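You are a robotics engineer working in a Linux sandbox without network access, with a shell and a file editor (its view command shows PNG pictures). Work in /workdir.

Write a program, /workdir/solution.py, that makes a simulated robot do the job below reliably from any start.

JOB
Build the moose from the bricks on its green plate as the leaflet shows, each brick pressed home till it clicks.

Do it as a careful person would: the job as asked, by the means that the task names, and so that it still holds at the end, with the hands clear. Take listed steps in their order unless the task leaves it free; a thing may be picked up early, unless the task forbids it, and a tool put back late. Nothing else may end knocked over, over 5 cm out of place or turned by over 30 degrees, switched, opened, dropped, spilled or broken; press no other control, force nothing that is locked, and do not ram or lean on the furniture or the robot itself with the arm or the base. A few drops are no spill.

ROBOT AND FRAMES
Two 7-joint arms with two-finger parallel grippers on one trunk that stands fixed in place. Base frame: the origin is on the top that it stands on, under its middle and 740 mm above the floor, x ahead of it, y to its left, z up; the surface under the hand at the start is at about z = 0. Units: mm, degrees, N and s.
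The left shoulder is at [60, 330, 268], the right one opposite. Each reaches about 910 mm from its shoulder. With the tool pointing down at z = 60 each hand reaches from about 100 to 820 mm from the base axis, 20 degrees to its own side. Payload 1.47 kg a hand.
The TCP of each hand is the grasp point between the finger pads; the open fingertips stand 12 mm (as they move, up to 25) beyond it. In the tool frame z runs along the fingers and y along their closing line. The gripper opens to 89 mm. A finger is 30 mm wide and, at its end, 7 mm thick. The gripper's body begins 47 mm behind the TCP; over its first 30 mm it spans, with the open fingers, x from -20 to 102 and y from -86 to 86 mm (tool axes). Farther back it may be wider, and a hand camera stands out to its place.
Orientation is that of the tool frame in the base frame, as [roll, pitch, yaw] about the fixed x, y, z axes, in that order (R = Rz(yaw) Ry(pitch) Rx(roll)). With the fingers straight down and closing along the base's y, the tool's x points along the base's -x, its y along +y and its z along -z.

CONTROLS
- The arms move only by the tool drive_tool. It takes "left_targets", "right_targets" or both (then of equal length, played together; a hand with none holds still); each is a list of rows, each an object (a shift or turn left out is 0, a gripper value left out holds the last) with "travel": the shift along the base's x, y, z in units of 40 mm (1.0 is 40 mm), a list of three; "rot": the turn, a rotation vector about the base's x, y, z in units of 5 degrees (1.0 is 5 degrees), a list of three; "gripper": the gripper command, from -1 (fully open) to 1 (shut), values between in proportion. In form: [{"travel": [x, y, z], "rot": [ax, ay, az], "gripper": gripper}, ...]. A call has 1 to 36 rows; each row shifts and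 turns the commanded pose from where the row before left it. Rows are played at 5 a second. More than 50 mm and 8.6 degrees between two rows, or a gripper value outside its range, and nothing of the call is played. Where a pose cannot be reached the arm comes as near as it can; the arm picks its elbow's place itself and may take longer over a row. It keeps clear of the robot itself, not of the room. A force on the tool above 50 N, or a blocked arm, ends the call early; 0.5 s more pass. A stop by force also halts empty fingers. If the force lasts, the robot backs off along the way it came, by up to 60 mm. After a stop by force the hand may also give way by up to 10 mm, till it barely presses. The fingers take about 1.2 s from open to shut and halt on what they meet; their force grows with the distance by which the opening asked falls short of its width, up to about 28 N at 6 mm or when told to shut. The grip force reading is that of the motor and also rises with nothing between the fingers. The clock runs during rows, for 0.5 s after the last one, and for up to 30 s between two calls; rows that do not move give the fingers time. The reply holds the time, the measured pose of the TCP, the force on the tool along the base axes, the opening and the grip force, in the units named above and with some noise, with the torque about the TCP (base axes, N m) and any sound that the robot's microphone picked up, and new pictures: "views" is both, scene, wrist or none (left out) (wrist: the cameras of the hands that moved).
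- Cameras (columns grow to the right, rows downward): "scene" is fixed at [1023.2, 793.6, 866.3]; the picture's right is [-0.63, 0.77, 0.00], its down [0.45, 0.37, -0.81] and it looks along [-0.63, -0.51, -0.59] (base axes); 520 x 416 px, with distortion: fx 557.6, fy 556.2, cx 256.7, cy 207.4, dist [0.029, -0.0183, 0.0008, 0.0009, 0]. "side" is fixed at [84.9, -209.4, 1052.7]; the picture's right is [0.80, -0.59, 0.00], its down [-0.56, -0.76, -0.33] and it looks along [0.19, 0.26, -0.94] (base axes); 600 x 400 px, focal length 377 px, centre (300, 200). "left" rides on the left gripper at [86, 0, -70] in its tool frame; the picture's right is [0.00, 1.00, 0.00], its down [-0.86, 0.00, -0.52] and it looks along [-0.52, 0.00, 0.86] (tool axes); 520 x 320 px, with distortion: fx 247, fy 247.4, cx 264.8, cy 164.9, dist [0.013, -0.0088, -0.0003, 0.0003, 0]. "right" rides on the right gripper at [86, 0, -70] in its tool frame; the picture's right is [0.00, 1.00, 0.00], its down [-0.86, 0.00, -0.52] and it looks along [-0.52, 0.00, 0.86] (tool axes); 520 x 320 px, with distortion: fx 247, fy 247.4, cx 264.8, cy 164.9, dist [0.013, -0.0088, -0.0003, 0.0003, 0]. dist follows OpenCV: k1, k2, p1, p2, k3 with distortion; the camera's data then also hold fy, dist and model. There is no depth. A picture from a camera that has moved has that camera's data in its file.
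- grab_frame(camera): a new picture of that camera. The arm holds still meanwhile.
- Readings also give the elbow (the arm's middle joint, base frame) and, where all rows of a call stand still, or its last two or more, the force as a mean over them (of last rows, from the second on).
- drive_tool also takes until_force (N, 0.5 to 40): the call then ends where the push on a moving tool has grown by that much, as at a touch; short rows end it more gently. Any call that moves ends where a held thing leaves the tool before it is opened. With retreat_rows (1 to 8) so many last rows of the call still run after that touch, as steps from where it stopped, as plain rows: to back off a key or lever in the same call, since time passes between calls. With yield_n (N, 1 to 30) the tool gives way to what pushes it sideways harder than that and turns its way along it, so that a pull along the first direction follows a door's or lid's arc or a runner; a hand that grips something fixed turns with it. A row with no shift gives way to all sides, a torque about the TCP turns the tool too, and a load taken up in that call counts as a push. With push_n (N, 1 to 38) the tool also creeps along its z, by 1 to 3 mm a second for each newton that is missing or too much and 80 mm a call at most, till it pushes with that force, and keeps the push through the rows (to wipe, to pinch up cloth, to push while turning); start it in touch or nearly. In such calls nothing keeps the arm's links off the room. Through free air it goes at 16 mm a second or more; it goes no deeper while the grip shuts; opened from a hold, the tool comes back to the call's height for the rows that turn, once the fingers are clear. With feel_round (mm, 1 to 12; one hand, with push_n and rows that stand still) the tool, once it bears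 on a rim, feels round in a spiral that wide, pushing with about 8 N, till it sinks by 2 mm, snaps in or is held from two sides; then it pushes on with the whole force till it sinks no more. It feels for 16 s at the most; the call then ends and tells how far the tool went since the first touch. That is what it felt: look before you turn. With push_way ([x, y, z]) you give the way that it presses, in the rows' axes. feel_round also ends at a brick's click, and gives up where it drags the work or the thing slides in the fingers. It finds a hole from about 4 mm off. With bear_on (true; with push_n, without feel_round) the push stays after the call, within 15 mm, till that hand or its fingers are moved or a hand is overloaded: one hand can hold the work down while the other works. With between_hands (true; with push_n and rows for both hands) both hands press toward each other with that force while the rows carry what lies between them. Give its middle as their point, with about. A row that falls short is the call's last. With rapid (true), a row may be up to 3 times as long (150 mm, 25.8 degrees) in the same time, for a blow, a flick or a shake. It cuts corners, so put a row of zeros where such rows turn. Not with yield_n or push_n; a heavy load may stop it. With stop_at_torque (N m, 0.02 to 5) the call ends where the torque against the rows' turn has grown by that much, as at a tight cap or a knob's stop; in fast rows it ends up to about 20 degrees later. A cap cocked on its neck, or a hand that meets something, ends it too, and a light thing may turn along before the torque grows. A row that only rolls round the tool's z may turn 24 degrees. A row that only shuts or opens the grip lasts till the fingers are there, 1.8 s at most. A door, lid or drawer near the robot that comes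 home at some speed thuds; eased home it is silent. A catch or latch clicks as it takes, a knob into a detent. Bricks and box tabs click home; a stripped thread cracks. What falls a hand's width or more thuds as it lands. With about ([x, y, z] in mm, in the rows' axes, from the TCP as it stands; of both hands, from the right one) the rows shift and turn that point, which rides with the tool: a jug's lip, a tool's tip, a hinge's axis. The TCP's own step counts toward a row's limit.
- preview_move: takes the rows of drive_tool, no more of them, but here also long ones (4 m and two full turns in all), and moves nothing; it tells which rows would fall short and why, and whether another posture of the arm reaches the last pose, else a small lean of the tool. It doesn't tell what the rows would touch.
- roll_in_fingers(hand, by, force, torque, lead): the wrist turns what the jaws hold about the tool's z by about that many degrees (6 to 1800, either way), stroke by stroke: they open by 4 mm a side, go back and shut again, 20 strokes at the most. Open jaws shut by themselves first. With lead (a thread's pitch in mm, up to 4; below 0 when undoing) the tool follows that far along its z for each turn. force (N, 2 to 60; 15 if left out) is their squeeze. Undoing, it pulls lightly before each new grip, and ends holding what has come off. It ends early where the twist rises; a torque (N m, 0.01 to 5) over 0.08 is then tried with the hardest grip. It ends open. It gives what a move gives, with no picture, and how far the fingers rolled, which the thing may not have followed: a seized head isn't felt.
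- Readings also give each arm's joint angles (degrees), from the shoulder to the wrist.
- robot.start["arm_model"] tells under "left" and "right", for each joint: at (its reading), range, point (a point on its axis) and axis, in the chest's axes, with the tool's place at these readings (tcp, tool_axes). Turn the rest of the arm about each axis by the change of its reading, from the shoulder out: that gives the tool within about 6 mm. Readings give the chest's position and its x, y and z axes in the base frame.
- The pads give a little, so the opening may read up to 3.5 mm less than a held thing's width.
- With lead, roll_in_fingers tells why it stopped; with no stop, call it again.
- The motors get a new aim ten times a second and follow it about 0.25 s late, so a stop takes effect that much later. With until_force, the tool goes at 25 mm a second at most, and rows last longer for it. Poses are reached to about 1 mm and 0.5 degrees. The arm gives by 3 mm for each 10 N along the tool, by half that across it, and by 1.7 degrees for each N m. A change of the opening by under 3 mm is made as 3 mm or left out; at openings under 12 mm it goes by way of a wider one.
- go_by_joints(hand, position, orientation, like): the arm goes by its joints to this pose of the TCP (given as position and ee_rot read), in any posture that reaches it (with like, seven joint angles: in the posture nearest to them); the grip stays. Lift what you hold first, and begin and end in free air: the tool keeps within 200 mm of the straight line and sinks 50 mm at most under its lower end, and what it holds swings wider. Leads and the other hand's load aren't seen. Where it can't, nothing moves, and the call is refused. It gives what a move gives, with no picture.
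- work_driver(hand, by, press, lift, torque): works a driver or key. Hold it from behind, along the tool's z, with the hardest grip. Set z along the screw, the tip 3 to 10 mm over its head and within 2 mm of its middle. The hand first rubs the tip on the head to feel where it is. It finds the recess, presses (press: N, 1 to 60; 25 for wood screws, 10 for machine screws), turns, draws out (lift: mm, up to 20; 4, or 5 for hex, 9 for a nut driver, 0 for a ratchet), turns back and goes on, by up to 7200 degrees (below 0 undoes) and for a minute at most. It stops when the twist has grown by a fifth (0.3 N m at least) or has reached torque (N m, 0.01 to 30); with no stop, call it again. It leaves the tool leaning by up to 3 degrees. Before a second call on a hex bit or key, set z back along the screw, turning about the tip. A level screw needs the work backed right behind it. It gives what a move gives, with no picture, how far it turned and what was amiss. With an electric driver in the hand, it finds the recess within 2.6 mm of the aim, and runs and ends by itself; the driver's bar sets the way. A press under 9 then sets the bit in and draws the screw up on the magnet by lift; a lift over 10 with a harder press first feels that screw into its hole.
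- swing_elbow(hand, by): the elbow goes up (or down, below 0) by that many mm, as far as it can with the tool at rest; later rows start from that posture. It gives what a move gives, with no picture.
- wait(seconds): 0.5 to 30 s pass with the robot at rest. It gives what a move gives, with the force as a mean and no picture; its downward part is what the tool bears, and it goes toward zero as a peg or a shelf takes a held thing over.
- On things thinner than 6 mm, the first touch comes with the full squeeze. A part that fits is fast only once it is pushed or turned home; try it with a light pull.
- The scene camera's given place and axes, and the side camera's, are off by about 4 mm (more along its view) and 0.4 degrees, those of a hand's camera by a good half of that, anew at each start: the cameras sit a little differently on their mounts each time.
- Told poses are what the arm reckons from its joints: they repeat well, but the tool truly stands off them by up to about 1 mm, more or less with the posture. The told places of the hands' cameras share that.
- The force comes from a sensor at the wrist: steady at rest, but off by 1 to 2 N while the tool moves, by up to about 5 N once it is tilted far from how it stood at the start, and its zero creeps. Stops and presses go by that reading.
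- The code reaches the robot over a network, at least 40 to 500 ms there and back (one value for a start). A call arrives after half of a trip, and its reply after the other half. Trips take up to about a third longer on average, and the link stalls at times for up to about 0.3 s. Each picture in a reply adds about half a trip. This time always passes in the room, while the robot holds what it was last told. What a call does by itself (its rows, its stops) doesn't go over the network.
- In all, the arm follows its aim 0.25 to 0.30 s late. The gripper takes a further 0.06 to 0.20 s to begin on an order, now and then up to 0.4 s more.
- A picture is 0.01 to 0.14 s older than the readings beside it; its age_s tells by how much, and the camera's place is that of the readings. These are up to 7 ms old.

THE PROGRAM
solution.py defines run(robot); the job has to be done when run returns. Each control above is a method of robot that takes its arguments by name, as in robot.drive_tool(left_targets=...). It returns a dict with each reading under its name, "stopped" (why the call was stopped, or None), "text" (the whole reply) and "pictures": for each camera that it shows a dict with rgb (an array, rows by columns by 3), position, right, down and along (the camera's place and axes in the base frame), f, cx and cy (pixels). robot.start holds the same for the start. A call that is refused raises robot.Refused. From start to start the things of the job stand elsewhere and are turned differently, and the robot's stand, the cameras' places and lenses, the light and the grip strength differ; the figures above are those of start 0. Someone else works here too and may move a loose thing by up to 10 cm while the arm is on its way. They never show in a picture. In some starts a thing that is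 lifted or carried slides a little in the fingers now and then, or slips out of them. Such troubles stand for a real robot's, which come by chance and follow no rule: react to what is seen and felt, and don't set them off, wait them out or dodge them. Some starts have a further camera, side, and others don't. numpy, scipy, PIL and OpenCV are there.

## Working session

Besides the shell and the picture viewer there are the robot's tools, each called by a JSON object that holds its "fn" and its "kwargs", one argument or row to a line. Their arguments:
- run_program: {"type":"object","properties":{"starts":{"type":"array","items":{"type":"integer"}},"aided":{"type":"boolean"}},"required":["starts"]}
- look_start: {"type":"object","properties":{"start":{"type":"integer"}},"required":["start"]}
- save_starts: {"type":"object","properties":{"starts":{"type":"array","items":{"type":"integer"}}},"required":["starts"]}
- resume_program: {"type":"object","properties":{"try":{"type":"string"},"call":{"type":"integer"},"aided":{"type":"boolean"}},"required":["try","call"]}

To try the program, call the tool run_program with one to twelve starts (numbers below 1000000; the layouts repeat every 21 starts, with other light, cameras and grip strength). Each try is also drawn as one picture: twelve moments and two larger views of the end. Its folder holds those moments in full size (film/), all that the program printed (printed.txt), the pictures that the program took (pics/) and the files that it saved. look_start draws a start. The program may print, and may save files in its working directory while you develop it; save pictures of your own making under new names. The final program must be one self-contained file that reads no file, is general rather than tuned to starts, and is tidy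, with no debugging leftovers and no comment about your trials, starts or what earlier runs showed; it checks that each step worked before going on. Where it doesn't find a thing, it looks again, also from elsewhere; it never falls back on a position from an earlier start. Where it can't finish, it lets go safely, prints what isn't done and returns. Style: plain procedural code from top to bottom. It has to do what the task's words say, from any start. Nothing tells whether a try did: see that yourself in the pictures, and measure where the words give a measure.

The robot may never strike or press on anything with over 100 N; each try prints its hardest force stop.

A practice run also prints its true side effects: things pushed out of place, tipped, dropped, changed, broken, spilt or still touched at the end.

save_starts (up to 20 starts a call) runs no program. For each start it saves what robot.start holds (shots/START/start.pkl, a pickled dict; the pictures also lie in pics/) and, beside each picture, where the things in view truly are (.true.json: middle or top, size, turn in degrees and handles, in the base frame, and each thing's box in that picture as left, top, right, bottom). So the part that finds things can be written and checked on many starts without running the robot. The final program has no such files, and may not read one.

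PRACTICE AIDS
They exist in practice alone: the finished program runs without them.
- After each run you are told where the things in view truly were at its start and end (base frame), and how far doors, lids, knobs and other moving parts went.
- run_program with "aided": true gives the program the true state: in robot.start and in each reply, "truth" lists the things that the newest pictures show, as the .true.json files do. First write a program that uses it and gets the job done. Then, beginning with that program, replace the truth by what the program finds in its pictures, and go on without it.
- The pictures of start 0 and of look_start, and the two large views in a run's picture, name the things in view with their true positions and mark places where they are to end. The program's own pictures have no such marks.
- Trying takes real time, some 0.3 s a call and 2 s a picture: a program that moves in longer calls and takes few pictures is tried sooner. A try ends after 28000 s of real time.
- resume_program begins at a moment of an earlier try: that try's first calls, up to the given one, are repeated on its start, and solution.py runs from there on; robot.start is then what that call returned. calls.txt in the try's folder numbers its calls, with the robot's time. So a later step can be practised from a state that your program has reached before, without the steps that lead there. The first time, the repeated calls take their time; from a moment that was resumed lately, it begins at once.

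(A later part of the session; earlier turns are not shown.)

```bash
cd /workdir/w; sed -n 1,330p main.py
```

```text
# ---------------------------------------------------------------- looking over the table

def survey(height):
    """Pictures of the whole table, by both hands at once."""
    views = []
    for hand, side in SIDE.items():
        go_by_joints(hand, hanging((350, 480 * side, 300), 90 * side))
    for x, y, yaw in SURVEY:
        ends = {hand: hanging((x, y * side, height), yaw * side) for hand, side in SIDE.items()}
        rows = {hand: rows_through(hand, [ends[hand]]) for hand in SIDE}
        count = max(map(len, rows.values())) + 1
        for first in range(0, count, 36):
            order('drive_tool', **{hand + '_targets': (rows[hand] + [{}] * count)[first:min(first + 36, count)] for hand in SIDE},
                  views='wrist' if first + 36 >= count else 'none')
        for hand in SIDE:
            AIM[hand] = ends[hand] if np.abs(difference(tool_of(hand), ends[hand])).max() < 2 else tool_of(hand)
            views.append(snapshot(hand))
    return views


def views_of(place, outlooks, hands):
    """Pictures of a place, each from about a given side and height, as far as these hands get there."""
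    views = []
    for yaw, height in outlooks:
        options = []
        for hand, more, away in product(hands, (0, 30, -30), (0, 70, 140)):
            tool = hanging(place * [1, 1, 0] + Z * height - turn(Z * (yaw + more)) @ X * away, yaw + more)
            boxes = carried_boxes(tool, OPEN, SCENE['load'].get(hand))
            if within_reach(hand, tool) and gaps(boxes, obstacles() + STAND).min() > 20:
                options.append((effort(hand, tool) / 3 + abs(more) / 20 + away / 50 + 2 * (hand != SCENE['hand']), hand, tool))
        for _, hand, tool in sorted(options, key=lambda option: option[0])[:4]:
            make_ready(hand)
            if travel(hand, tool, None if hand in SCENE['load'] else OPEN):
                SCENE['hand'] = hand
                views.append(look(hand))
                break
    return views


def model_edges(built):
    parts = [SHAPES['plate']['edges']]
    for piece in built:
        frame, edges = seat(piece), SHAPES[piece[1]]['edges']
        parts.append(np.c_[apply(frame, edges[:, :3]), (edges[:, 3:12].reshape(-1, 3) @ frame[:3, :3].T).reshape(-1, 9), edges[:, 12:]])
    return np.concatenate(parts)


def levelled(plate):
    """A plate whose middle is well on the mat lies flat on it."""
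    if off_mat(SCENE['mat'], plate[:3, 3]) > -25:
        return plate
    return pose(np.r_[plate[:2, 3], MAT], turn(Z * np.degrees(np.arctan2(plate[1, 0], plate[0, 0]))))


def fit_model(views, start, built, hiding=(), near=None):
    """The pose of the plate with these pieces on it, truest near a place on it, and how well the views bear it out."""
    edges = model_edges(built)
    if near is not None:
        edges[:, 13] *= 1.5 / (1 + (np.linalg.norm(edges[:, :3] - near, axis=1) / 45) ** 2)

    def boxes(frame):
        return model_boxes(frame, built, studs=0, grow=-0.5) + list(hiding)

    frame = refine(views, edges, levelled(start), [6, 6, 0.7, 0.2, 0.2, 6], (4, 3, 2, 1.5, 1, 1, 0.7), boxes)
    return frame, evidence(views, edges, frame, boxes(frame))[1]


def gauge(views, plate):
    """Calibrate the cameras on the plate, and take their height from the ground that it lies on."""
    plate = calibrate(views, plate)
    flat = off_mat(SCENE['mat'], plate[:3, 3]) < 0
    error = plate[2, 3] - MAT if flat else apply(plate, corners(SHAPES['plate']))[:, 2].min()
    for hand in SIDE:
        MOUNT[hand] = MOUNT[hand] @ pose(error * np.array([0, -0.514, 0.857]))
    return raised(plate, -error)


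def take_stock():
    """Find the mat, the plate and the loose pieces, and calibrate the cameras on the plate."""
    for hand in SIDE:
        drive(hand, [raised(AIM[hand], 330 - AIM[hand][2, 3])])
    views = survey(200)
    SCENE['mat'] = find_mat(views)
    plate = find_plate(views)
    near = [view for hand in SIDE for view in best_views([view for view in views if view['hand'] == hand], plate[:3, 3], 6, 60)]
    SCENE['plate'] = gauge(near, plate)
    close = []
    for hand in SIDE:
        azimuth = posture(hand, hanging(plate[:3, 3], 0))[1]
        close += views_of(plate[:3, 3], [(azimuth + 180 + twist * SIDE[hand], height) for twist, height in CALIBRATION], [hand])
    SCENE['plate'] = levelled(gauge(near + close, SCENE['plate']))
    SCENE['mat'] = find_mat(views)
    note('plate', np.round(SCENE['plate'][:3, 3], 1), against('plate', SCENE['plate']), len(close), [np.round(difference(MOUNT[h], pose()), 1).tolist() for h in SIDE])  #dev
    update_loose(views + close, work_region(SCENE['mat']), 40)


def update_loose(views, region, tries):
    """Strike off the loose things that the views don't bear out, and add those that they show in a region."""
    bricks = model_boxes(SCENE['plate'], SCENE['built'], grow=2)[1:]
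    views = [screened(view, bricks) for view in views] if bricks else views
    kept = []
    for thing in SCENE['loose']:
        showing = best_views(views, middle_of(SHAPES[thing['shape']], thing['pose']), 4)
        if len(showing) < 2 or refit(thing, showing)[1] > 0.12:
            kept.append(thing)
    known = kept + [{'shape': 'plate', 'pose': SCENE['plate']}]
    SCENE['loose'] = kept + find_things(views, SCENE['mat'], known, NAMES, region, tries)
    wanted = sort_out()
    note('  loose', len(kept), [(t['shape'], np.round(t['pose'][:3, 3]).astype(int).tolist(), round(t['pose'][2, 2], 1), round(t['mean'], 2)) for t in SCENE['loose'][len(kept):] if tries < 30 or t['mean'] < 0.2], 'missing', [k + len(SCENE['built']) for k, t in enumerate(wanted) if not t])  #dev
    SCENE['loose'] = [thing for thing in SCENE['loose'] if thing['mean'] > 0.25 or any(thing is other for other in wanted)]


def model_stands(views, hiding=(), near=None):
    """Whether the views show the model about where it was; if so, its pose is brought up to date."""
    plate, mean = fit_model(views, SCENE['plate'], SCENE['built'], hiding, near)
    edges = model_edges(SCENE['built'])
    scores = [evidence(views, edges, frame, model_boxes(frame, SCENE['built'], studs=0, grow=-0.5) + list(hiding))[1]
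              for frame in (plate @ pose(PITCH * way) for way in (0 * X, X, -X, Y, -Y))]
    note('  model', np.round(difference(plate, SCENE['plate']), 1), '%.2f' % mean, np.round(scores, 2), against('plate', plate))  #dev
    if mean < 0.13 or scores[0] < max(scores):
        return False
    SCENE['plate'] = levelled(plate)
    return True


def find_model(views):
    """Find the model anew; tells whether the views show it."""
    plate, edges = find_plate(views), model_edges(SCENE['built'])
    showing = best_views(views, plate[:3, 3], 4, 60)
    starts = [plate @ pose(PITCH * (i * X + j * Y), turn(Z * yaw)) for i, j, yaw in product((-1, 0, 1), (-1, 0, 1), (0, 180))]
    fits = [fit_model(showing, start, SCENE['built']) for start in starts] if showing else [(plate, 0)]
    plate, mean = max(fits, key=lambda fit: fit[1])
    note('  found model', np.round(difference(plate, SCENE['plate']), 1), '%.2f' % mean, against('plate', plate))  #dev
    if mean > 0.13:
        SCENE['plate'] = levelled(plate)
    return mean > 0.13


def search_height():
    return 240 if len(SCENE['built']) > 11 else 190


def look_around(place, radius):
    """Look over a patch of the table again from three sides."""
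    views = views_of(place, [(yaw, search_height()) for yaw in (180, 60, -60)], SIDE)
    if views:
        cells = grid_points(*AREA, CELL, 0)
        update_loose(views, work_region(SCENE['mat']) & (np.linalg.norm((cells - place)[..., :2], axis=-1) < radius), 10)


def look_everywhere():
    for hand in SIDE:
        park(hand)
    views = survey(search_height() + 10)
    if not model_stands(best_views(views, SCENE['plate'][:3, 3], 4, 60) or views):
        find_model(views)
    update_loose(views, work_region(SCENE['mat']), 25)


def sort_out():
    """Decide which loose thing is which of the pieces still to be built."""
    wanted = LEAFLET[len(SCENE['built']):]
    things = match_up(SCENE['loose'], wanted)
    for piece, thing in zip(wanted, things):
        if thing:
            thing.update(shape=piece[1], pose=thing['options'][piece[1]]['pose'])
    return things


# ---------------------------------------------------------------- choosing grips

def within_reach(hand, tool):
    distance, _, _, twist = posture(hand, tool)[:4]
    return 170 < distance < 670 and abs(twist) < 160


def effort(hand, tool):
    distance, azimuth, _, twist = posture(hand, tool)[:4]
    return ((distance - 400) / 150) ** 2 + (twist / 110) ** 4 + (azimuth / 70) ** 2


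def room(tool, span, opening, others):
    """The least gap that the hand keeps on its way in to a pose and as it shuts."""
    boxes = hand_boxes(tool, span)[:2] + hand_boxes(tool, opening) + hand_boxes(backed(tool, 35), opening) + hand_boxes(backed(tool, LOOK), opening)
    found = gaps(boxes, others + STAND)
    return min(found[:2].min(), found[2:4].min(), found[4:].min() - 3)


def opening_for(tool, span, others):
    """The room that the hand has at a grip, up to as much as it needs, and the opening that leaves it the most."""
    if gaps(hand_boxes(tool, span), ground_boxes()).min() < 0.5:
        return -1, span
    return max((min(room(tool, span, span + more, others), 5), span + more) for more in (8, 14))


def building_grips(piece):
    """The tool's poses in a piece's frame from which it can be pressed on."""
    name = piece[1]
    shape = SHAPES[name]
    slide = {'2x4': -8, 'slope': -3, 'long slope': -4}.get(name, 0)
    tips = 2.2 if name == 'flat' else 7
    return [hanging((slide, 0, tips + finger_reach(2 * shape['half'][1])), yaw) for yaw in range(0, 360, {'round': 30, '2x2': 90}.get(name, 180))]


def spins(name):
    return [pose(rotation=turn(Z * yaw)) for yaw in range(0, 360, SHAPES[name]['repeat'] or 30)]


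def building_plans(thing, piece):
    """Ways to take a thing straight to its seat, the easiest first."""
    name, plans = piece[1], []
    span = 2 * SHAPES[name]['half'][1]
    if thing['pose'][2, 2] < 0.8:
        return plans
    others = obstacles(thing)
    for grip in building_grips(piece):
        end = SCENE['plate'] @ seat(piece) @ grip
        end_room = gaps(hand_boxes(raised(end, 2.5 * (name == 'flat')), span + 7), others + STAND).min()
        for spin in spins(name) * int(end_room > -0.5):
            start = thing['pose'] @ spin @ grip
            hands = [hand for hand in SIDE if within_reach(hand, start) and within_reach(hand, end)]
            start_room, opening = opening_for(start, span, others) if hands else (0, 0)
            for hand in hands * int(start_room > 1.5):
                cost = effort(hand, start) + effort(hand, end) - 0.5 * start_room - 0.5 * min(end_room, 2)
                cost += abs(posture(hand, start)[3] - posture(hand, end)[3]) / 200 + (hand != SCENE['hand']) * 0.8
                plans.append({'hand': hand, 'grip': spin @ grip, 'span': span, 'opening': opening, 'end': end, 'cost': cost, 'spin': spin})
    return sorted(plans, key=lambda plan: plan['cost'])


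def turns_to_go(name, rotation):
    """How many quarter turns in the fingers set a piece upright."""
    axis = np.abs(rotation[2]).argmax()
    if axis == 2:
        return 0 if rotation[2, 2] > 0 else 2
    return 1 if axis == 0 or name in ('2x2', '2x3', '2x4', 'round') else 2


def covered(name, grip, span):
    """How much of a piece's side a pad covers, in square mm."""
    shape = SHAPES[name]
    steps = np.linspace(-0.9, 0.9, 10)
    spots = np.array(np.meshgrid(steps, steps, steps)).reshape(3, -1).T * shape['half'] * ([0, 0, 1] if name == 'round' else 1) + Z * shape['half'][2]
    solid = spots[:, 2] < (np.interp(spots[:, 0], [PITCH - shape['half'][0], shape['half'][0]], [HIGH, LIP]) if shape['sloped'] else np.inf)
    x, _, z = apply(inverse(grip), spots).T
    return (solid & (np.abs(x) < 15) & (np.abs(z - finger_reach(span) + 15) < 15)).mean() * 8 * shape['half'].prod() / span


def resting_grips(name, frame):
    """Every way to take a resting piece: the tool's pose in the piece's frame, the span and the tool's pitch."""
    half, up = SHAPES[name]['half'], np.abs(frame[2, :3]).argmax()
    downward = -np.sign(frame[2, up]) * np.eye(3)[up]
    if name == 'round':
        lines = turn(np.outer(range(0, 360, 30), Z)) @ Y if up == 2 else [np.cross(Z, downward), np.cross(downward, Z)]
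    else:
        lines = [sign * np.eye(3)[k] for k in range(3) for sign in (1, -1) if k != up and half[k] < 35 and (k > 0 or not SHAPES[name]['sloped'])]
    for line in lines:
        studs = STUD_HIGH * abs(line[2])
        span = 2 * (half[0] if name == 'round' else np.abs(line) @ half) + studs
        level = pose(Z * (half[2] + studs / 2), np.c_[np.cross(line, downward), line, downward])
        length = np.abs(level[:3, 0]) @ half
        for pitch in range(-60, 61, 15):
            for slide in (0, -6, 6) + (12 - length, length - 12) * int(length > 20):
                depth = min(half[up] - 2 - 15 * abs(np.sin(np.radians(pitch))), 6)
                grip = backed(level @ pose((slide, 0, depth), turn(Y * pitch)), finger_reach(span))
                if covered(name, grip, span) > (15 if name == 'flat' else 70):
                    yield grip, span, pitch


def free_spots(thing):
    """Places on the mat with room around them, the handiest first."""
    cells = grid_points((150, -400), (520, 400), 15, MAT).reshape(-1, 3)
    radius = SHAPES[thing['shape']]['radius']
    free = np.minimum(footprint(SHAPES['plate'], SCENE['plate'], cells) - 50, -off_mat(SCENE['mat'], cells))
    for other in SCENE['loose']:
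        if other is not thing:
            free = np.minimum(free, footprint(SHAPES[other['shape']], other['pose'], cells))
    cost = np.linalg.norm(cells - thing['pose'][:3, 3], axis=1) / 3 + np.linalg.norm(cells - SCENE['plate'][:3, 3], axis=1) / 2
    cost += np.abs(cells[:, 0] - 350) / 2 + 8 * (radius + 45 - free).clip(0)
    spots = []
    for cell in cells[cost.argsort()]:
        if all(np.linalg.norm(cell - spot) > 70 for spot in spots) and len(spots) < 6:
            spots.append(cell)
    return spots


def setting_down(hand, name, grip, span, pitch, spots, others):
    """The tool's pose that sets a held piece down on one of the spots, nearest to upright, and how far it then drops."""
    rotations = [turn(Y * lean) for lean in (pitch - 90, pitch, pitch + 90) if abs(lean) <= 60]
    tilt = min(rotations, key=lambda rotation: turns_to_go(name, DOWN @ rotation @ grip[:3, :3].T))
    for spot in spots:
        ends = [resting(SHAPES[name], turn(Z * yaw) @ DOWN @ tilt @ grip[:3, :3].T, spot, MAT) @ grip for yaw in range(0, 360, 30)]
        for end in sorted(ends, key=lambda end: effort(hand, end))[:5]:
            drop = max(0, 1 - gaps(hand_boxes(end, span), ground_boxes()).min())
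            if within_reach(hand, end) and room(raised(end, drop), span, span + 10, others) > 5:
                return raised(end, drop), drop
    return None, np.inf


def moving_plans(thing):
    """Ways to take a thing to a free spot on the mat, upright or a turn nearer to it, the easiest first."""
    name, frame = thing['shape'], thing['pose']
    others, spots, starts = obstacles(thing), free_spots(thing), []
    for grip, span, pitch in resting_grips(name, frame):
        start = frame @ grip
        hands = [hand for hand in SIDE if within_reach(hand, start)]
        if hands:
            start_room, opening = opening_for(start, span, others)
            cost = (angle_between(start[:3, 2], -Z) / 30) ** 2 - start_room - min(covered(name, grip, span), 300) / 100
            cost += np.linalg.norm(apply(grip, Z * finger_reach(span))[:2]) / 30
            starts += [(cost + effort(hand, start), hand, grip, span, pitch, opening) for hand in hands if start_room > 0.5]
    for _, hand, grip, span, pitch, opening in sorted(starts, key=lambda item: item[0]):
        turns = min(turns_to_go(name, DOWN @ turn(Y * lean) @ grip[:3, :3].T) for lean in (pitch - 90, pitch, pitch + 90) if abs(lean) <= 60)
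        if turns < max(turns_to_go(name, frame[:3, :3]), 1):
            end, drop = setting_down(hand, name, grip, span, pitch, spots, others)
            if drop < 8:
                yield {'hand': hand, 'grip': grip, 'span': span, 'opening': opening, 'end': end}


def first_feasible(plans, thing, most):
    """The first plan that the arm can follow; of plans that are nearly alike only one is tried."""
    tried = []
    for plan in plans:
        if not any(plan['hand'] == other['hand'] and np.linalg.norm(difference(plan['grip'], other['grip'])[3:]) < 10 for other in tried):
            if feasible(plan, thing):
                return plan
            tried.append(plan)
            if len(tried) == most:
                break
```

```bash
cd /workdir/w; sed -n 331,620p main.py; echo -----; cat hook.py; cat sv.py
```

```text
    return None


def feasible(plan, thing):
    """Whether the arm can follow a plan from where it stands."""
    hand, start = plan['hand'], thing['pose'] @ plan['grip']
    above, over = backed(start, LOOK), raised(plan['end'], HOVER)
    load = {'shape': thing['shape'], 'grip': inverse(plan['grip'])}
    make_ready(hand)
    there = route(hand, AIM[hand], above, plan['opening'], None, obstacles())
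    onward = route(hand, backed(start, LIFT), over, plan['span'], load, obstacles(thing))
    good = bool(there and onward) and in_reach(hand, there + [start, backed(start, LIFT)] + onward + [plan['end']])
    if not good: note('   no', hand, np.round(posture(hand, start)), bool(there), bool(onward), NOW['preview'][NOW['preview'].find('(row'):][:70] if there and onward else '')  #dev
    return good


# ---------------------------------------------------------------- handling

def refit(thing, views):
    """A loose thing's pose by close views, and how well they bear it out."""
    shape, frame = SHAPES[thing['shape']], thing['pose']
    gap = off_mat(SCENE['mat'], frame[:3, 3])
    level = abs(gap) > shape['radius'] + 5 or angle_between(frame[:3, 2], Z) < 4
    if level and frame[2, 2] > 0.8:
        frame = pose(np.r_[frame[:2, 3], MAT * (gap < 0)], turn(Z * np.degrees(np.arctan2(frame[1, 0], frame[0, 0]))))
    frame = refine(views, shape['edges'], frame, [5, 5, 0.5, 0.2, 0.2, 10] if level else [4, 4, 2, 4, 4, 8], (4, 3, 2, 1.5, 1, 1, 0.7))
    score, mean = evidence(views, shape['edges'], frame)
    return frame, mean, score


def recognise(thing, view):
    """Bring a thing's pose and possible shapes up to date by a close view; tells whether it is still there."""
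    view = screened(view, model_boxes(SCENE['plate'], SCENE['built'], grow=2)[1:])
    others = [other for other in SCENE['loose'] if other is not thing] + [{'shape': 'plate', 'pose': SCENE['plate']}]
    pool = guesses([view], middle_of(SHAPES[thing['shape']], thing['pose']), SCENE['mat'], NAMES)
    frame, mean, score = refit(thing, [view])
    pool.append({'shape': thing['shape'], 'pose': frame, 'score': 1.1 * score, 'mean': mean})
    seen = next((found for found in settle(pool, others) if overlap(found, thing)), None)
    note('  seen', np.round(difference(frame, thing['pose']), 1), '%.2f' % mean, against(thing['shape'], frame), seen and ' '.join('%s %.0f' % (k, o['score']) for k, o in list(seen['options'].items())[:3]))  #dev
    if seen is None or seen['mean'] < 0.12:
        return False
    if mean > 0.12:
        for name, option in seen['options'].items():
            option['score'] += 0.3 * thing['options'].get(name, {'score': 0})['score']
    thing.update(max(seen['options'].values(), key=lambda option: option['score']), options=seen['options'])
    return True


def holding(hand):
    return hand in SCENE['load'] and width_of(hand) > SCENE['load'][hand]['span'] - 5


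def pick(plan, thing):
    """Take a loose thing as planned; tells whether the hand holds it."""
    hand, name, expected = plan['hand'], thing['shape'], thing['pose']
    SCENE['hand'] = hand
    if not travel(hand, backed(expected @ plan['grip'], LOOK), plan['opening']):
        return False
    if not recognise(thing, look(hand)):
        forget(thing)
        look_around(expected[:3, 3], 150)
        return False
    wanted = sort_out()
    change = difference(thing['pose'], expected)
    if thing['shape'] != name or np.linalg.norm(change[:3]) > 6 or np.linalg.norm(change[3:]) > 8 or not any(thing is other for other in wanted):
        return False
    start = thing['pose'] @ plan['grip']
    if drive(hand, [backed(start, 24)]) and drive(hand, [start], step=5, until_force=4):
        set_width(hand, max(plan['span'] - 8, 0))
        if abs(width_of(hand) - plan['span'] + 1) > 1.5 or NOW['reading'][hand + '_gripper_force'] < 20 or len(SCENE['built']) == 0: note('  shut', width_of(hand), NOW['reading'][hand + '_gripper_force'], force_of(hand))  #dev
        if abs(width_of(hand) - plan['span'] + 1) < 2.5:
            forget(thing)
            grip = squared(inverse(tool_of(hand)) @ thing['pose'], inverse(plan['grip']))
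            SCENE['load'][hand] = dict(thing, grip=grip, span=plan['span'])
            return drive(hand, [backed(start, LIFT)], step=25)
        set_width(hand, plan['opening'])
    drive(hand, [backed(AIM[hand], 45)])
    forget(thing)
    look_around(expected[:3, 3], 80)
    return False


def forget(thing):
    SCENE['loose'] = [other for other in SCENE['loose'] if other is not thing]


def squared(seen, planned):
    """The pads centre a piece and square it; along them it stays where it was."""
    change = difference(seen, planned)
    return nudged(planned, change * [1, 0, 1, 0, 1, 0])


def fit_load(view, load):
    """The held piece's pose in the tool's frame, and how well the view bears it out."""
    edges, tool = SHAPES[load['shape']]['edges'], view['tool']
    frame = refine([view], edges, tool @ load['grip'], [3, 1, 0.7, 0.3, 2, 0.3], (2, 1.5, 1, 1, 0.7), axes=tool[:3, :3])
    return inverse(tool) @ frame, evidence([view], edges, frame)[1]


def sidestep(piece):
    """The way, in the plate's frame, that leads a piece away from a neighbour in its own layer."""
    for other in SCENE['built']:
        apart = seat(piece)[:3, 3] - seat(other)[:3, 3]
        if abs(apart[1]) + abs(apart[2]) < 1 and abs(apart[0]) < SHAPES[piece[1]]['half'][0] + SHAPES[other[1]]['half'][0] + 1:
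            return unit(apart)
    return np.zeros(3)


def studs_under(piece):
    """The studs that take a piece, in the plate's frame."""
    studs = []
    for name, frame in [('plate', pose())] + [(other[1], seat(other)) for other in SCENE['built']]:
        studs += list(apply(frame, SHAPES[name]['studs']))
    studs = np.array(studs)
    return studs[(np.abs(studs[:, 2] - seat(piece)[2, 3]) < 1) & (footprint(SHAPES[piece[1]], seat(piece), studs) < 0)]


def push_home(hand, seated, pivot, limit, deepest=-np.inf):
    """Press toward a pose in short steps, free of side force, and rock a little at the end; tells whether it clicked."""
    normal, clicks = SCENE['plate'][:3, 2], NOW['clicks']
    start, zero = tool_of(hand)[:3, 3], force_of(hand)
    outward = turn(Z * posture(hand, seated)[1]) @ X
    rocks = [X, -X + Y, -X - Y, X - Y, X + Y, -X]
    depth, slant = (start - seated[:3, 3]) @ normal + 1.5, 1.2
    log = []  #dev
    for _ in range(14):
        force, moved, rock = force_of(hand) - zero, tool_of(hand)[:3, 3] - start, np.zeros(3)
        height = (tool_of(hand) - seated)[:3, 3] @ normal
        if height < deepest:
            break
        if force @ normal > limit - 3:
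            if not rocks or height > 2:
                break
            rock = 0.8 * rocks.pop(0)
        aside = 0.25 * force - 0.6 * moved - slant * outward
        step = aside - normal * (aside @ normal + depth)
        went = command(hand, [pose(pivot + step, turn(rock)) @ pose(-pivot) @ AIM[hand]], step=3.5)
        log.append('%.1f/%.0f' % ((tool_of(hand) - seated)[:3, 3] @ normal, (force_of(hand) - zero) @ normal) + 'r' * int(rock.any()))  #dev
        if NOW['clicks'] > clicks or not went:
            break
        depth = np.clip(0.5 * (limit - (force_of(hand) - zero) @ normal), 0, 3.4)
        slant = 0.25 * depth
    note('  push', ' '.join(log), 'CLICK' * (NOW['clicks'] - clicks), 'from', np.round((start - seated[:3, 3])[:2], 1), 'drift', np.round(tool_of(hand)[:2, 3] - start[:2], 1), np.round(force_of(hand)[:2], 1))  #dev
    command(hand, [pose(tool_of(hand)[:3, 3] + 0.15 * (force_of(hand) - zero) * [1, 1, 0], seated[:3, :3])], step=6)
    return NOW['clicks'] > clicks


def push_limit(piece):
    return min(14 + 3.2 * len(studs_under(piece)), 42)


def press_on(plan, piece):
    """Carry the held piece to its seat and press it home; tells whether it is."""
    hand = plan['hand']
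    load, target = SCENE['load'][hand], seat(piece)
    load['grip'] = load['grip'] @ plan['spin']

    def tool_at(height, aside=0.0):
        return SCENE['plate'] @ pose(Z * height + aside * sidestep(piece)) @ target @ inverse(load['grip'])

    def line_up(bearing):
        view = look(hand)
        grip, held = fit_load(view, load)
        note('  load', np.round(difference(grip, load['grip']), 1), '%.2f' % held)  #dev
        if not holding(hand) or not model_stands([view], shape_boxes(piece[1], view['tool'] @ grip, grow=0.5), target[:3, 3]):
            return False
        load['grip'] = pose(grip[:3, 3], load['grip'][:3, :3])
        if bearing:
            frame = view['tool'] @ load['grip']
            frame = raised(frame, STUD_HIGH - difference(frame, SCENE['plate'] @ target)[2])
            frame = refine([view], SHAPES[piece[1]]['edges'], frame, [2, 2, 0.05, 0.1, 0.1, 0.3], (1.5, 1, 1, 0.7))
            note('  bearing', np.round(difference(frame, SCENE['plate'] @ target), 1), np.round(difference(inverse(view['tool']) @ frame, load['grip']), 1))  #dev
            load['grip'][:3, 3] = (inverse(view['tool']) @ frame)[:3, 3]
        return True

    if not travel(hand, tool_at(HOVER)) or not line_up(False):
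        return False
    if sidestep(piece).any() and not (drive(hand, [tool_at(HOVER - 3, 2)]) and drive(hand, [tool_at(8, 2)], step=5, until_force=3)):
        return False
    checkpoint('press', plan=plan, piece=piece)  #dev
    for _ in range(4):
        if not drive(hand, [tool_at(7)], step=10):
            return False
        home_in(hand, tool_at(7))
        pivot = apply(SCENE['plate'], studs_under(piece).mean(0))
        home = push_home(hand, tool_at(0), pivot, push_limit(piece), 2.4 if piece[1] == 'flat' else -np.inf)
        if home or difference(tool_of(hand), tool_at(0))[2] < 2.8:
            set_width(hand, load['span'] + 7)
            del SCENE['load'][hand]
            drive(hand, [raised(AIM[hand], 35)], step=20)
            return home or thumb_press(hand, piece)
        if not line_up(True):
            return False
    return False


def thumb_press(hand, piece):
    """Press a piece that sits on its studs home with the fingertips; tells whether it clicked."""
    shape, frame = SHAPES[piece[1]], SCENE['plate'] @ seat(piece)
    pivot = apply(SCENE['plate'], studs_under(piece).mean(0))
    width = 0 if piece[1] == 'round' else 12
    top = apply(frame, shape['studs'].mean(0)) if shape['sloped'] else pivot + frame[:3, 2] * shape['height']
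    seated = backed(pose(top, AIM[hand][:3, :3]), STUD_HIGH + finger_reach(width))
    set_width(hand, width)
    home = drive(hand, [backed(seated, 7)], step=10) and push_home(hand, seated, pivot, push_limit(piece) + 6)
    drive(hand, [raised(AIM[hand], 35)], step=20)
    return home


def put_down(hand, end):
    """Set the held piece down on a free spot."""
    load = SCENE['load'][hand]
    shape = SHAPES[load['shape']]
    if not travel(hand, raised(end, HOVER)) or not drive(hand, [raised(end, 8)], step=20):
        return
    drive(hand, [raised(end, -3)], step=2, until_force=2)
    frame = tool_of(hand) @ load['grip']
    set_width(hand, load['span'] + 10)
    del SCENE['load'][hand]
    drive(hand, [backed(AIM[hand], LIFT)], step=20)
    load['pose'] = resting(shape, (end @ load['grip'])[:3, :3], middle_of(shape, frame), MAT)
    load['options'] = {load['shape']: dict(load['options'][load['shape']], pose=load['pose'], score=load['score'])}
    SCENE['loose'].append(load)


def free_hand(hand):
    """After a step that failed: set down what the hand still holds, or look for what it has lost."""
    load = SCENE['load'][hand]
    drive(hand, [raised(AIM[hand], 30)], step=15)
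    if holding(hand):
        tool = AIM[hand]
        load['pose'] = tool @ load['grip']
        pitch = np.degrees(np.arcsin(tool[2, 0]))
        end, _ = setting_down(hand, load['shape'], inverse(load['grip']), load['span'], -pitch, free_spots(load), obstacles())
        if end is not None:
            put_down(hand, end)
    if hand in SCENE['load'] and not holding(hand):
        note('  LOST', np.round(AIM[hand][:3, 3]))  #dev
        del SCENE['load'][hand]
        look_around(AIM[hand][:3, 3], 170)


def in_the_way(piece, thing):
    """A loose thing that keeps the fingers from a piece's seat, or None."""
    end = SCENE['plate'] @ seat(piece) @ building_grips(piece)[0]
    boxes = hand_boxes(end, 2 * SHAPES[piece[1]]['half'][1] + 7)[:6] + shape_boxes(piece[1], SCENE['plate'] @ seat(piece))
    return next((other for other in SCENE['loose'] if other is not thing and gaps(boxes, shape_boxes(other['shape'], other['pose'])).min() < 2), None)


def build(piece):
    """One piece of the leaflet; tells whether it is home."""
    for _ in range(10):
        for hand in list(SCENE['load']):
            free_hand(hand)
        thing = sort_out()[0]
        if thing is None:
            look_everywhere()
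            continue
        plan = first_feasible(building_plans(thing, piece), thing, 5)
        note(len(SCENE['built']), *piece[:2], np.round(thing['pose'][:3, 3]), plan and '%s %.1f' % (plan['hand'], plan['cost']), 't', NOW['reading']['clock'], int(_tm.time() - _T0))  #dev
        if plan:
            if pick(plan, thing) and press_on(plan, piece):
                return True
            continue
        thing = in_the_way(piece, thing) or thing
        plan = first_feasible(moving_plans(thing), thing, 25)
        if plan is None:
            return False
        note('  move', plan['hand'], np.round(posture(plan['hand'], thing['pose'] @ plan['grip'])), np.round(plan['end'][:3, 3]))  #dev
        if pick(plan, thing):
            put_down(plan['hand'], plan['end'])
    return False


def run(robot):
    NOW.update(robot=robot, reading=robot.start, clicks=0)
    AIM.update({hand: tool_of(hand) for hand in SIDE})
    SCENE.update(loose=[], built=[], load={}, hand='left')
    if not resume():  #dev
        take_stock()
    for piece in LEAFLET[len(SCENE['built']):]:
        checkpoint('step')  #dev
        if not build(piece):
            print('Not done:', piece)
            break
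        SCENE['built'].append(piece)
    for hand in SIDE:
        park(hand)
    final_check()  #dev
-----


# ---- dev hook
import pickle as _pk, os as _os, glob as _gl, time as _tm
_T0 = _tm.time()
_N = {'view': 0, 'cp': 0}
np.set_printoptions(suppress=True, linewidth=200)
def note(*a):
    print(*[str(x).replace('  ', ' ').replace('  ', ' ') if isinstance(x, np.ndarray) else x for x in a], flush=True)
def heard():
    return [l[:260] for l in NOW['reading']['text'].split('\n') if not any(l.startswith(k) for k in ('left_', 'right_', 'chest', 'clock', 'truth', 'left joints', 'right joints'))]
def keep(view, hand, blockers):
    _os.makedirs('v', exist_ok=True)
    r = NOW['reading']
    if 'truth' in r: NOW['truth'] = r['truth']
    _pk.dump(dict(pic=r['pictures'][hand], hand=hand, tool=view['tool'], width=width_of(hand), blockers=blockers, MOUNT=dict(MOUNT), SCENE=SCENE, clock=r['clock'], truth=r.get('truth')), open('v/%03d.pkl' % _N['view'], 'wb'))
    _N['view'] += 1
def against(name, frame):
    tag = 'v%d' % (_N['view'] - 1)
    T = NOW.get('truth')
    if not T: return tag
    c = apply(frame, Z * (SHAPES[name]['height'] + STUD_HIGH) / 2)
    T = [t for t in T if ('base plate' in t['name']) == (name == 'plate')]
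    if not T: return tag
    t = min(T, key=lambda t: np.linalg.norm(t['centre'] - c))
    if np.linalg.norm(t['centre'] - c) > 15: return tag
    return tag + ' err %s %.1f' % (np.round(c - t['centre'], 1).tolist(), (np.degrees(np.arctan2(frame[1, 0], frame[0, 0])) - t['yaw'] + 45) % 90 - 45)
def checkpoint(tag, **more):
    _os.makedirs('cp', exist_ok=True)
    _pk.dump(dict(tag=tag, MOUNT=dict(MOUNT), AIM=AIM, SCENE=SCENE, more=more, clock=NOW['reading']['clock']), open('cp/%07.1f_%s%d.pkl' % (NOW['reading']['clock'], tag, len(SCENE['built'])), 'wb'))
def resume():
    if NOW['reading']['clock'] < 1: return False
    c = _pk.load(open(open('/workdir/w/resume.txt').read().strip(), 'rb'))
    MOUNT.update(c['MOUNT']); SCENE.update(c['SCENE']); NOW['more'] = c['more']; AIM.update(c.get('AIM', {}))
    note('resumed', c['tag'], c['clock'], NOW['reading']['clock'])
    return True
def final_check():
    import resource
    note('END built', len(SCENE['built']), 'clock', NOW['reading']['clock'], 'real', int(_tm.time() - _T0), 'cpu', int(_tm.process_time()), 'MB', resource.getrusage(0).ru_maxrss // 1024)
# show stored views with overlays: sv.py run_dir n1 n2 ...
import sys,pickle; sys.path.insert(0,'/workdir')
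from solution import *
def loadv(run,n):
    d=pickle.load(open(f'/workdir/runs/{run}/v/{n:03d}.pkl','rb')); MOUNT.update(d['MOUNT']); SCENE.update(d['SCENE'])
    return screened(make_view(d['pic'],d['hand'],d['tool']),d['blockers']+hand_boxes(d['tool'],d['width'])[:6]),d
def draw(view,items=(),z=2,gamma=.6,crop=None):
    im=cv2.resize(((view['rgb'][...,::-1]/255)**gamma*255).astype(np.uint8),None,fx=z,fy=z,interpolation=cv2.INTER_CUBIC)
    for edges,frame,boxes,col in items:
        for u in (outline(view,edges,frame,boxes)[1]+.5)*z-.5: cv2.circle(im,(int(round(u[0]*16)),int(round(u[1]*16))),12,col,-1,cv2.LINE_AA,4)
    return im if crop is None else im[crop[1]*z:crop[3]*z,crop[0]*z:crop[2]*z]
def grid(ims,n):
    ims=ims+[ims[0]*0]*(-len(ims)%n)
    cv2.imwrite('/workdir/w/a.png',np.vstack([np.hstack(ims[i:i+n]) for i in range(0,len(ims),n)]))
if __name__=='__main__':
    ims=[]
    for n in sys.argv[2:]:
        v,d=loadv(sys.argv[1],int(n.rstrip('o')))
        items=[]
        if n.endswith('o'):
            items=[(model_edges(SCENE['built']),SCENE['plate'],model_boxes(SCENE['plate'],SCENE['built'],studs=0,grow=-.5),(255,0,255))]
            items+=[(SHAPES[t['shape']]['edges'],t['pose'],(),(0,255,255)) for t in SCENE['loose']]
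            items+=[(SHAPES[l['shape']]['edges'],v['tool']@l['grip'],(),(255,255,0)) for h,l in SCENE['load'].items() if h==v['hand']]
        ims.append(draw(v,items,z=2,crop=(90,20,430,320)))
    grid(ims,2)
```

```bash
cd /workdir; ls; ls w; ls runs | tail -30; tail -40 runs/016_start0/printed.txt | cut -c1-220
```

```text
pics
runs
shots
solution.py
start0
w
a.png
acc.pkl
all.py
base.py
cal.pkl
cam.py
col.pkl
det0.pkl
det1.pkl
det10.pkl
det11.pkl
det12.pkl
det13.pkl
det14.pkl
det15.pkl
det16.pkl
det17.pkl
det18.pkl
det19.pkl
det2.pkl
det20.pkl
det3.pkl
det4.pkl
det5.pkl
det6.pkl
det7.pkl
det8.pkl
det9.pkl
dev.py
exp.py
geo.py
hook.py
leaf.py
leaf0.png
leaf1.png
leaf2.png
lst.py
m0.png
m1.png
main.py
mk.sh
mont.py
mot.py
o0.txt
o1.txt
pan.pkl
resume.txt
sc0.png
sc1.png
sc2.png
sv.py
t1.py
t10.py
t11.py
t12.py
t13.py
t14.py
t15.py
t16.py
t2.py
t3.py
t4.py
t5.py
t6.py
t7.py
t8.py
t9.py
t_noise.py
tag0.pkl
tag1.pkl
tag10.pkl
tag11.pkl
tag12.pkl
tag13.pkl
tag14.pkl
tag15.pkl
tag16.pkl
tag17.pkl
tag18.pkl
tag19.pkl
tag2.pkl
tag20.pkl
tag3.pkl
tag4.pkl
tag5.pkl
tag6.pkl
tag7.pkl
tag8.pkl
tag9.pkl
vis.py
009_start2
009_start3
009_start4
009_start5
009_start6
009_start7
009_start8
009_start9
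010_start12
010_start13
010_start14
010_start15
010_start16
010_start17
010_start18
010_start19
010_start20
011_start13
012_start13
013_start13
014_start13
015_start13
016_start0
016_start1
016_start13
016_start2
016_start3
016_start5
016_start6
016_start7
  push 2.8/8 1.0/11 -0.0/16 -0.4/22 CLICK from [-0.4 0.3] drift [ 0.8 -0.1] [-1.7 -0.2]
14 beige flat [ 276. -341. 10.] right 0.8 t 582.8 1896
  seen [ 0.1 0.1 -0.6 -0.5 0.2 -0.1] 0.52 v66 err [-0.5, -0.0, 0.4] 0.2 flat 139 2x6 122 2x4 81
  load [-0.1 -0.2 -0.4 0. -0.4 -0.1] 0.55
  model [-0.4 0.5 0.5 0. -0.1 -0.4] 0.28 [ 0.32 0.08 0.03 -0.09 -0.11] v67 err [-0.4, 0.3, 1.2] -0.0
  push 2.5/9 1.4/14  from [-0.5 -0.3] drift [ 0. -0.2] [-2.5 -0.7]
  push 0.8/5 -0.6/9 CLICK from [-0.5 -0.5] drift [0.5 0.1] [ 0. -0.5]
15 beige slope [414. 427. 9.] left -0.8 t 621.5 2039
  seen [-0.5 0.3 -0.1 0.1 0.2 0.5] 0.49 v68 slope 52 2x2 35 2x3 18
  load [ 0.2 0.2 -0.1 -0. -0.1 0. ] 0.36
  model [-2.7 0.1 0. 0. 0.1 -0.3] 0.39 [ 0.35 -0.05 -0.06 0.08 -0.04] v69 err [-1.1, -0.6, 1.2] -0.4
   ['heard: pop']
  push 1.6/7 -0.3/9 -1.1/17 -1.8/18 -4.4/20 CLICK from [-0.8 0.2] drift [2.5 0.9] [1.4 0.8]
16 beige slope [331. 165. 9.] left -1.1 t 651.3 2162
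  seen [ 0. -0. 0.2 -0.3 -0.1 0.1] 0.43 v70 slope 42 2x2 29 long slope 29
  load [ 0. 0.2 -0. 0. -0.1 -0. ] 0.53
  model [-1. 0.1 -0.3 -0.1 0.2 -0.3] 0.28 [ 0.32 0.01 0.02 -0.06 -0.07] v71 err [-1.0, -0.4, 0.9] 0.4
  push 1.0/4 -0.4/8 -0.4/15 -2.3/16 -4.7/16 -5.8/23 -15.6/8 -20.3/6 -27.5/-2 -30.4/-2 -33.8/-1 -37.1/-1 -40.7/-1 -43.6/-0  from [-0.2 -0.2] drift [3.2 1.6] [-1.1 -0.4]
  push -1.1/0 -4.9/0 -8.3/0 -11.7/0 -15.1/0 -18.3/0 -21.8/0 -25.7/0 -28.9/0 -32.0/0 -35.6/0 -39.5/-0 -42.5/0 -45.7/0  from [-0.3 0.3] drift [3.9 0.7] [-0.5 0.1]
  model [-0.1 -0.2 -0.1 -0.1 0. -0.2] -0.24 [-0.24 -0.23 -0.24 -0.24 -0.24] v99
  found model [216.6 124.7 2.8 1.7 4.1 -41.2] 0.23 v99 err [-0.1, -0.7, 0.7] 0.2
  loose 1 [('round', [198, 195, 9], np.float64(1.0), np.float64(0.33)), ('round', [203, -384, 3], np.float64(0.1), np.float64(0.09))] missing [16]
  model [-0.1 0.2 0.5 0.1 0. -0. ] 0.23 [ 0.23 0.01 0.03 -0.09 -0.1 ] v127 err [-0.1, -0.5, 0.8] 0.2
  loose 2 [] missing [16]
  model [0. 0.1 0.6 0.1 0.1 0. ] 0.23 [ 0.23 0. 0.03 -0.1 -0.09] v155 err [-0.1, -0.4, 0.9] 0.2
  loose 2 [('round', [203, -384, 3], np.float64(0.1), np.float64(0.09))] missing [16]
  model [ 0. -0.2 0.5 0. 0. -0.1] 0.22 [ 0.22 0. 0.03 -0.1 -0.1 ] v183 err [-0.1, -0.6, 0.8] 0.2
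  loose 2 [('round', [203, -384, 4], np.float64(0.1), np.float64(0.09))] missing [16]
  model [ 0.1 0.1 0.5 0. 0. -0. ] 0.22 [ 0.22 0.01 0.03 -0.1 -0.1 ] v211 err [-0.0, -0.5, 0.8] 0.2
  loose 2 [] missing [16]
  model [-0. -0.3 0.5 0. -0. 0. ] 0.21 [ 0.21 -0. 0.03 -0.1 -0.1 ] v239 err [-0.1, -0.8, 0.8] 0.2
  loose 2 [] missing [16]
  model [ 0.1 0.3 0.5 0. -0. 0. ] 0.21 [ 0.21 0.01 0.02 -0.1 -0.1 ] v267 err [0.0, -0.5, 0.8] 0.2
  loose 2 [('round', [203, -384, 3], np.float64(0.1), np.float64(0.09))] missing [16]
  model [-0.2 0.1 0.4 0.1 0. -0.1] 0.22 [ 0.22 -0. 0.02 -0.1 -0.1 ] v295 err [-0.2, -0.4, 0.7] 0.2
  loose 2 [] missing [16]
  model [ 0.1 -0.2 0.4 0. -0. -0. ] 0.21 [ 0.21 -0. 0.02 -0.1 -0.1 ] v323 err [-0.1, -0.6, 0.7] 0.1
  loose 2 [('round', [203, -382, 4], np.float64(0.4), np.float64(0.07))] missing [16]
Not done: ('beige', 'slope', 5.5, 3.5, 121.6, -90)
END built 16 clock 1363.3 real 4403 cpu 254 MB 261
```

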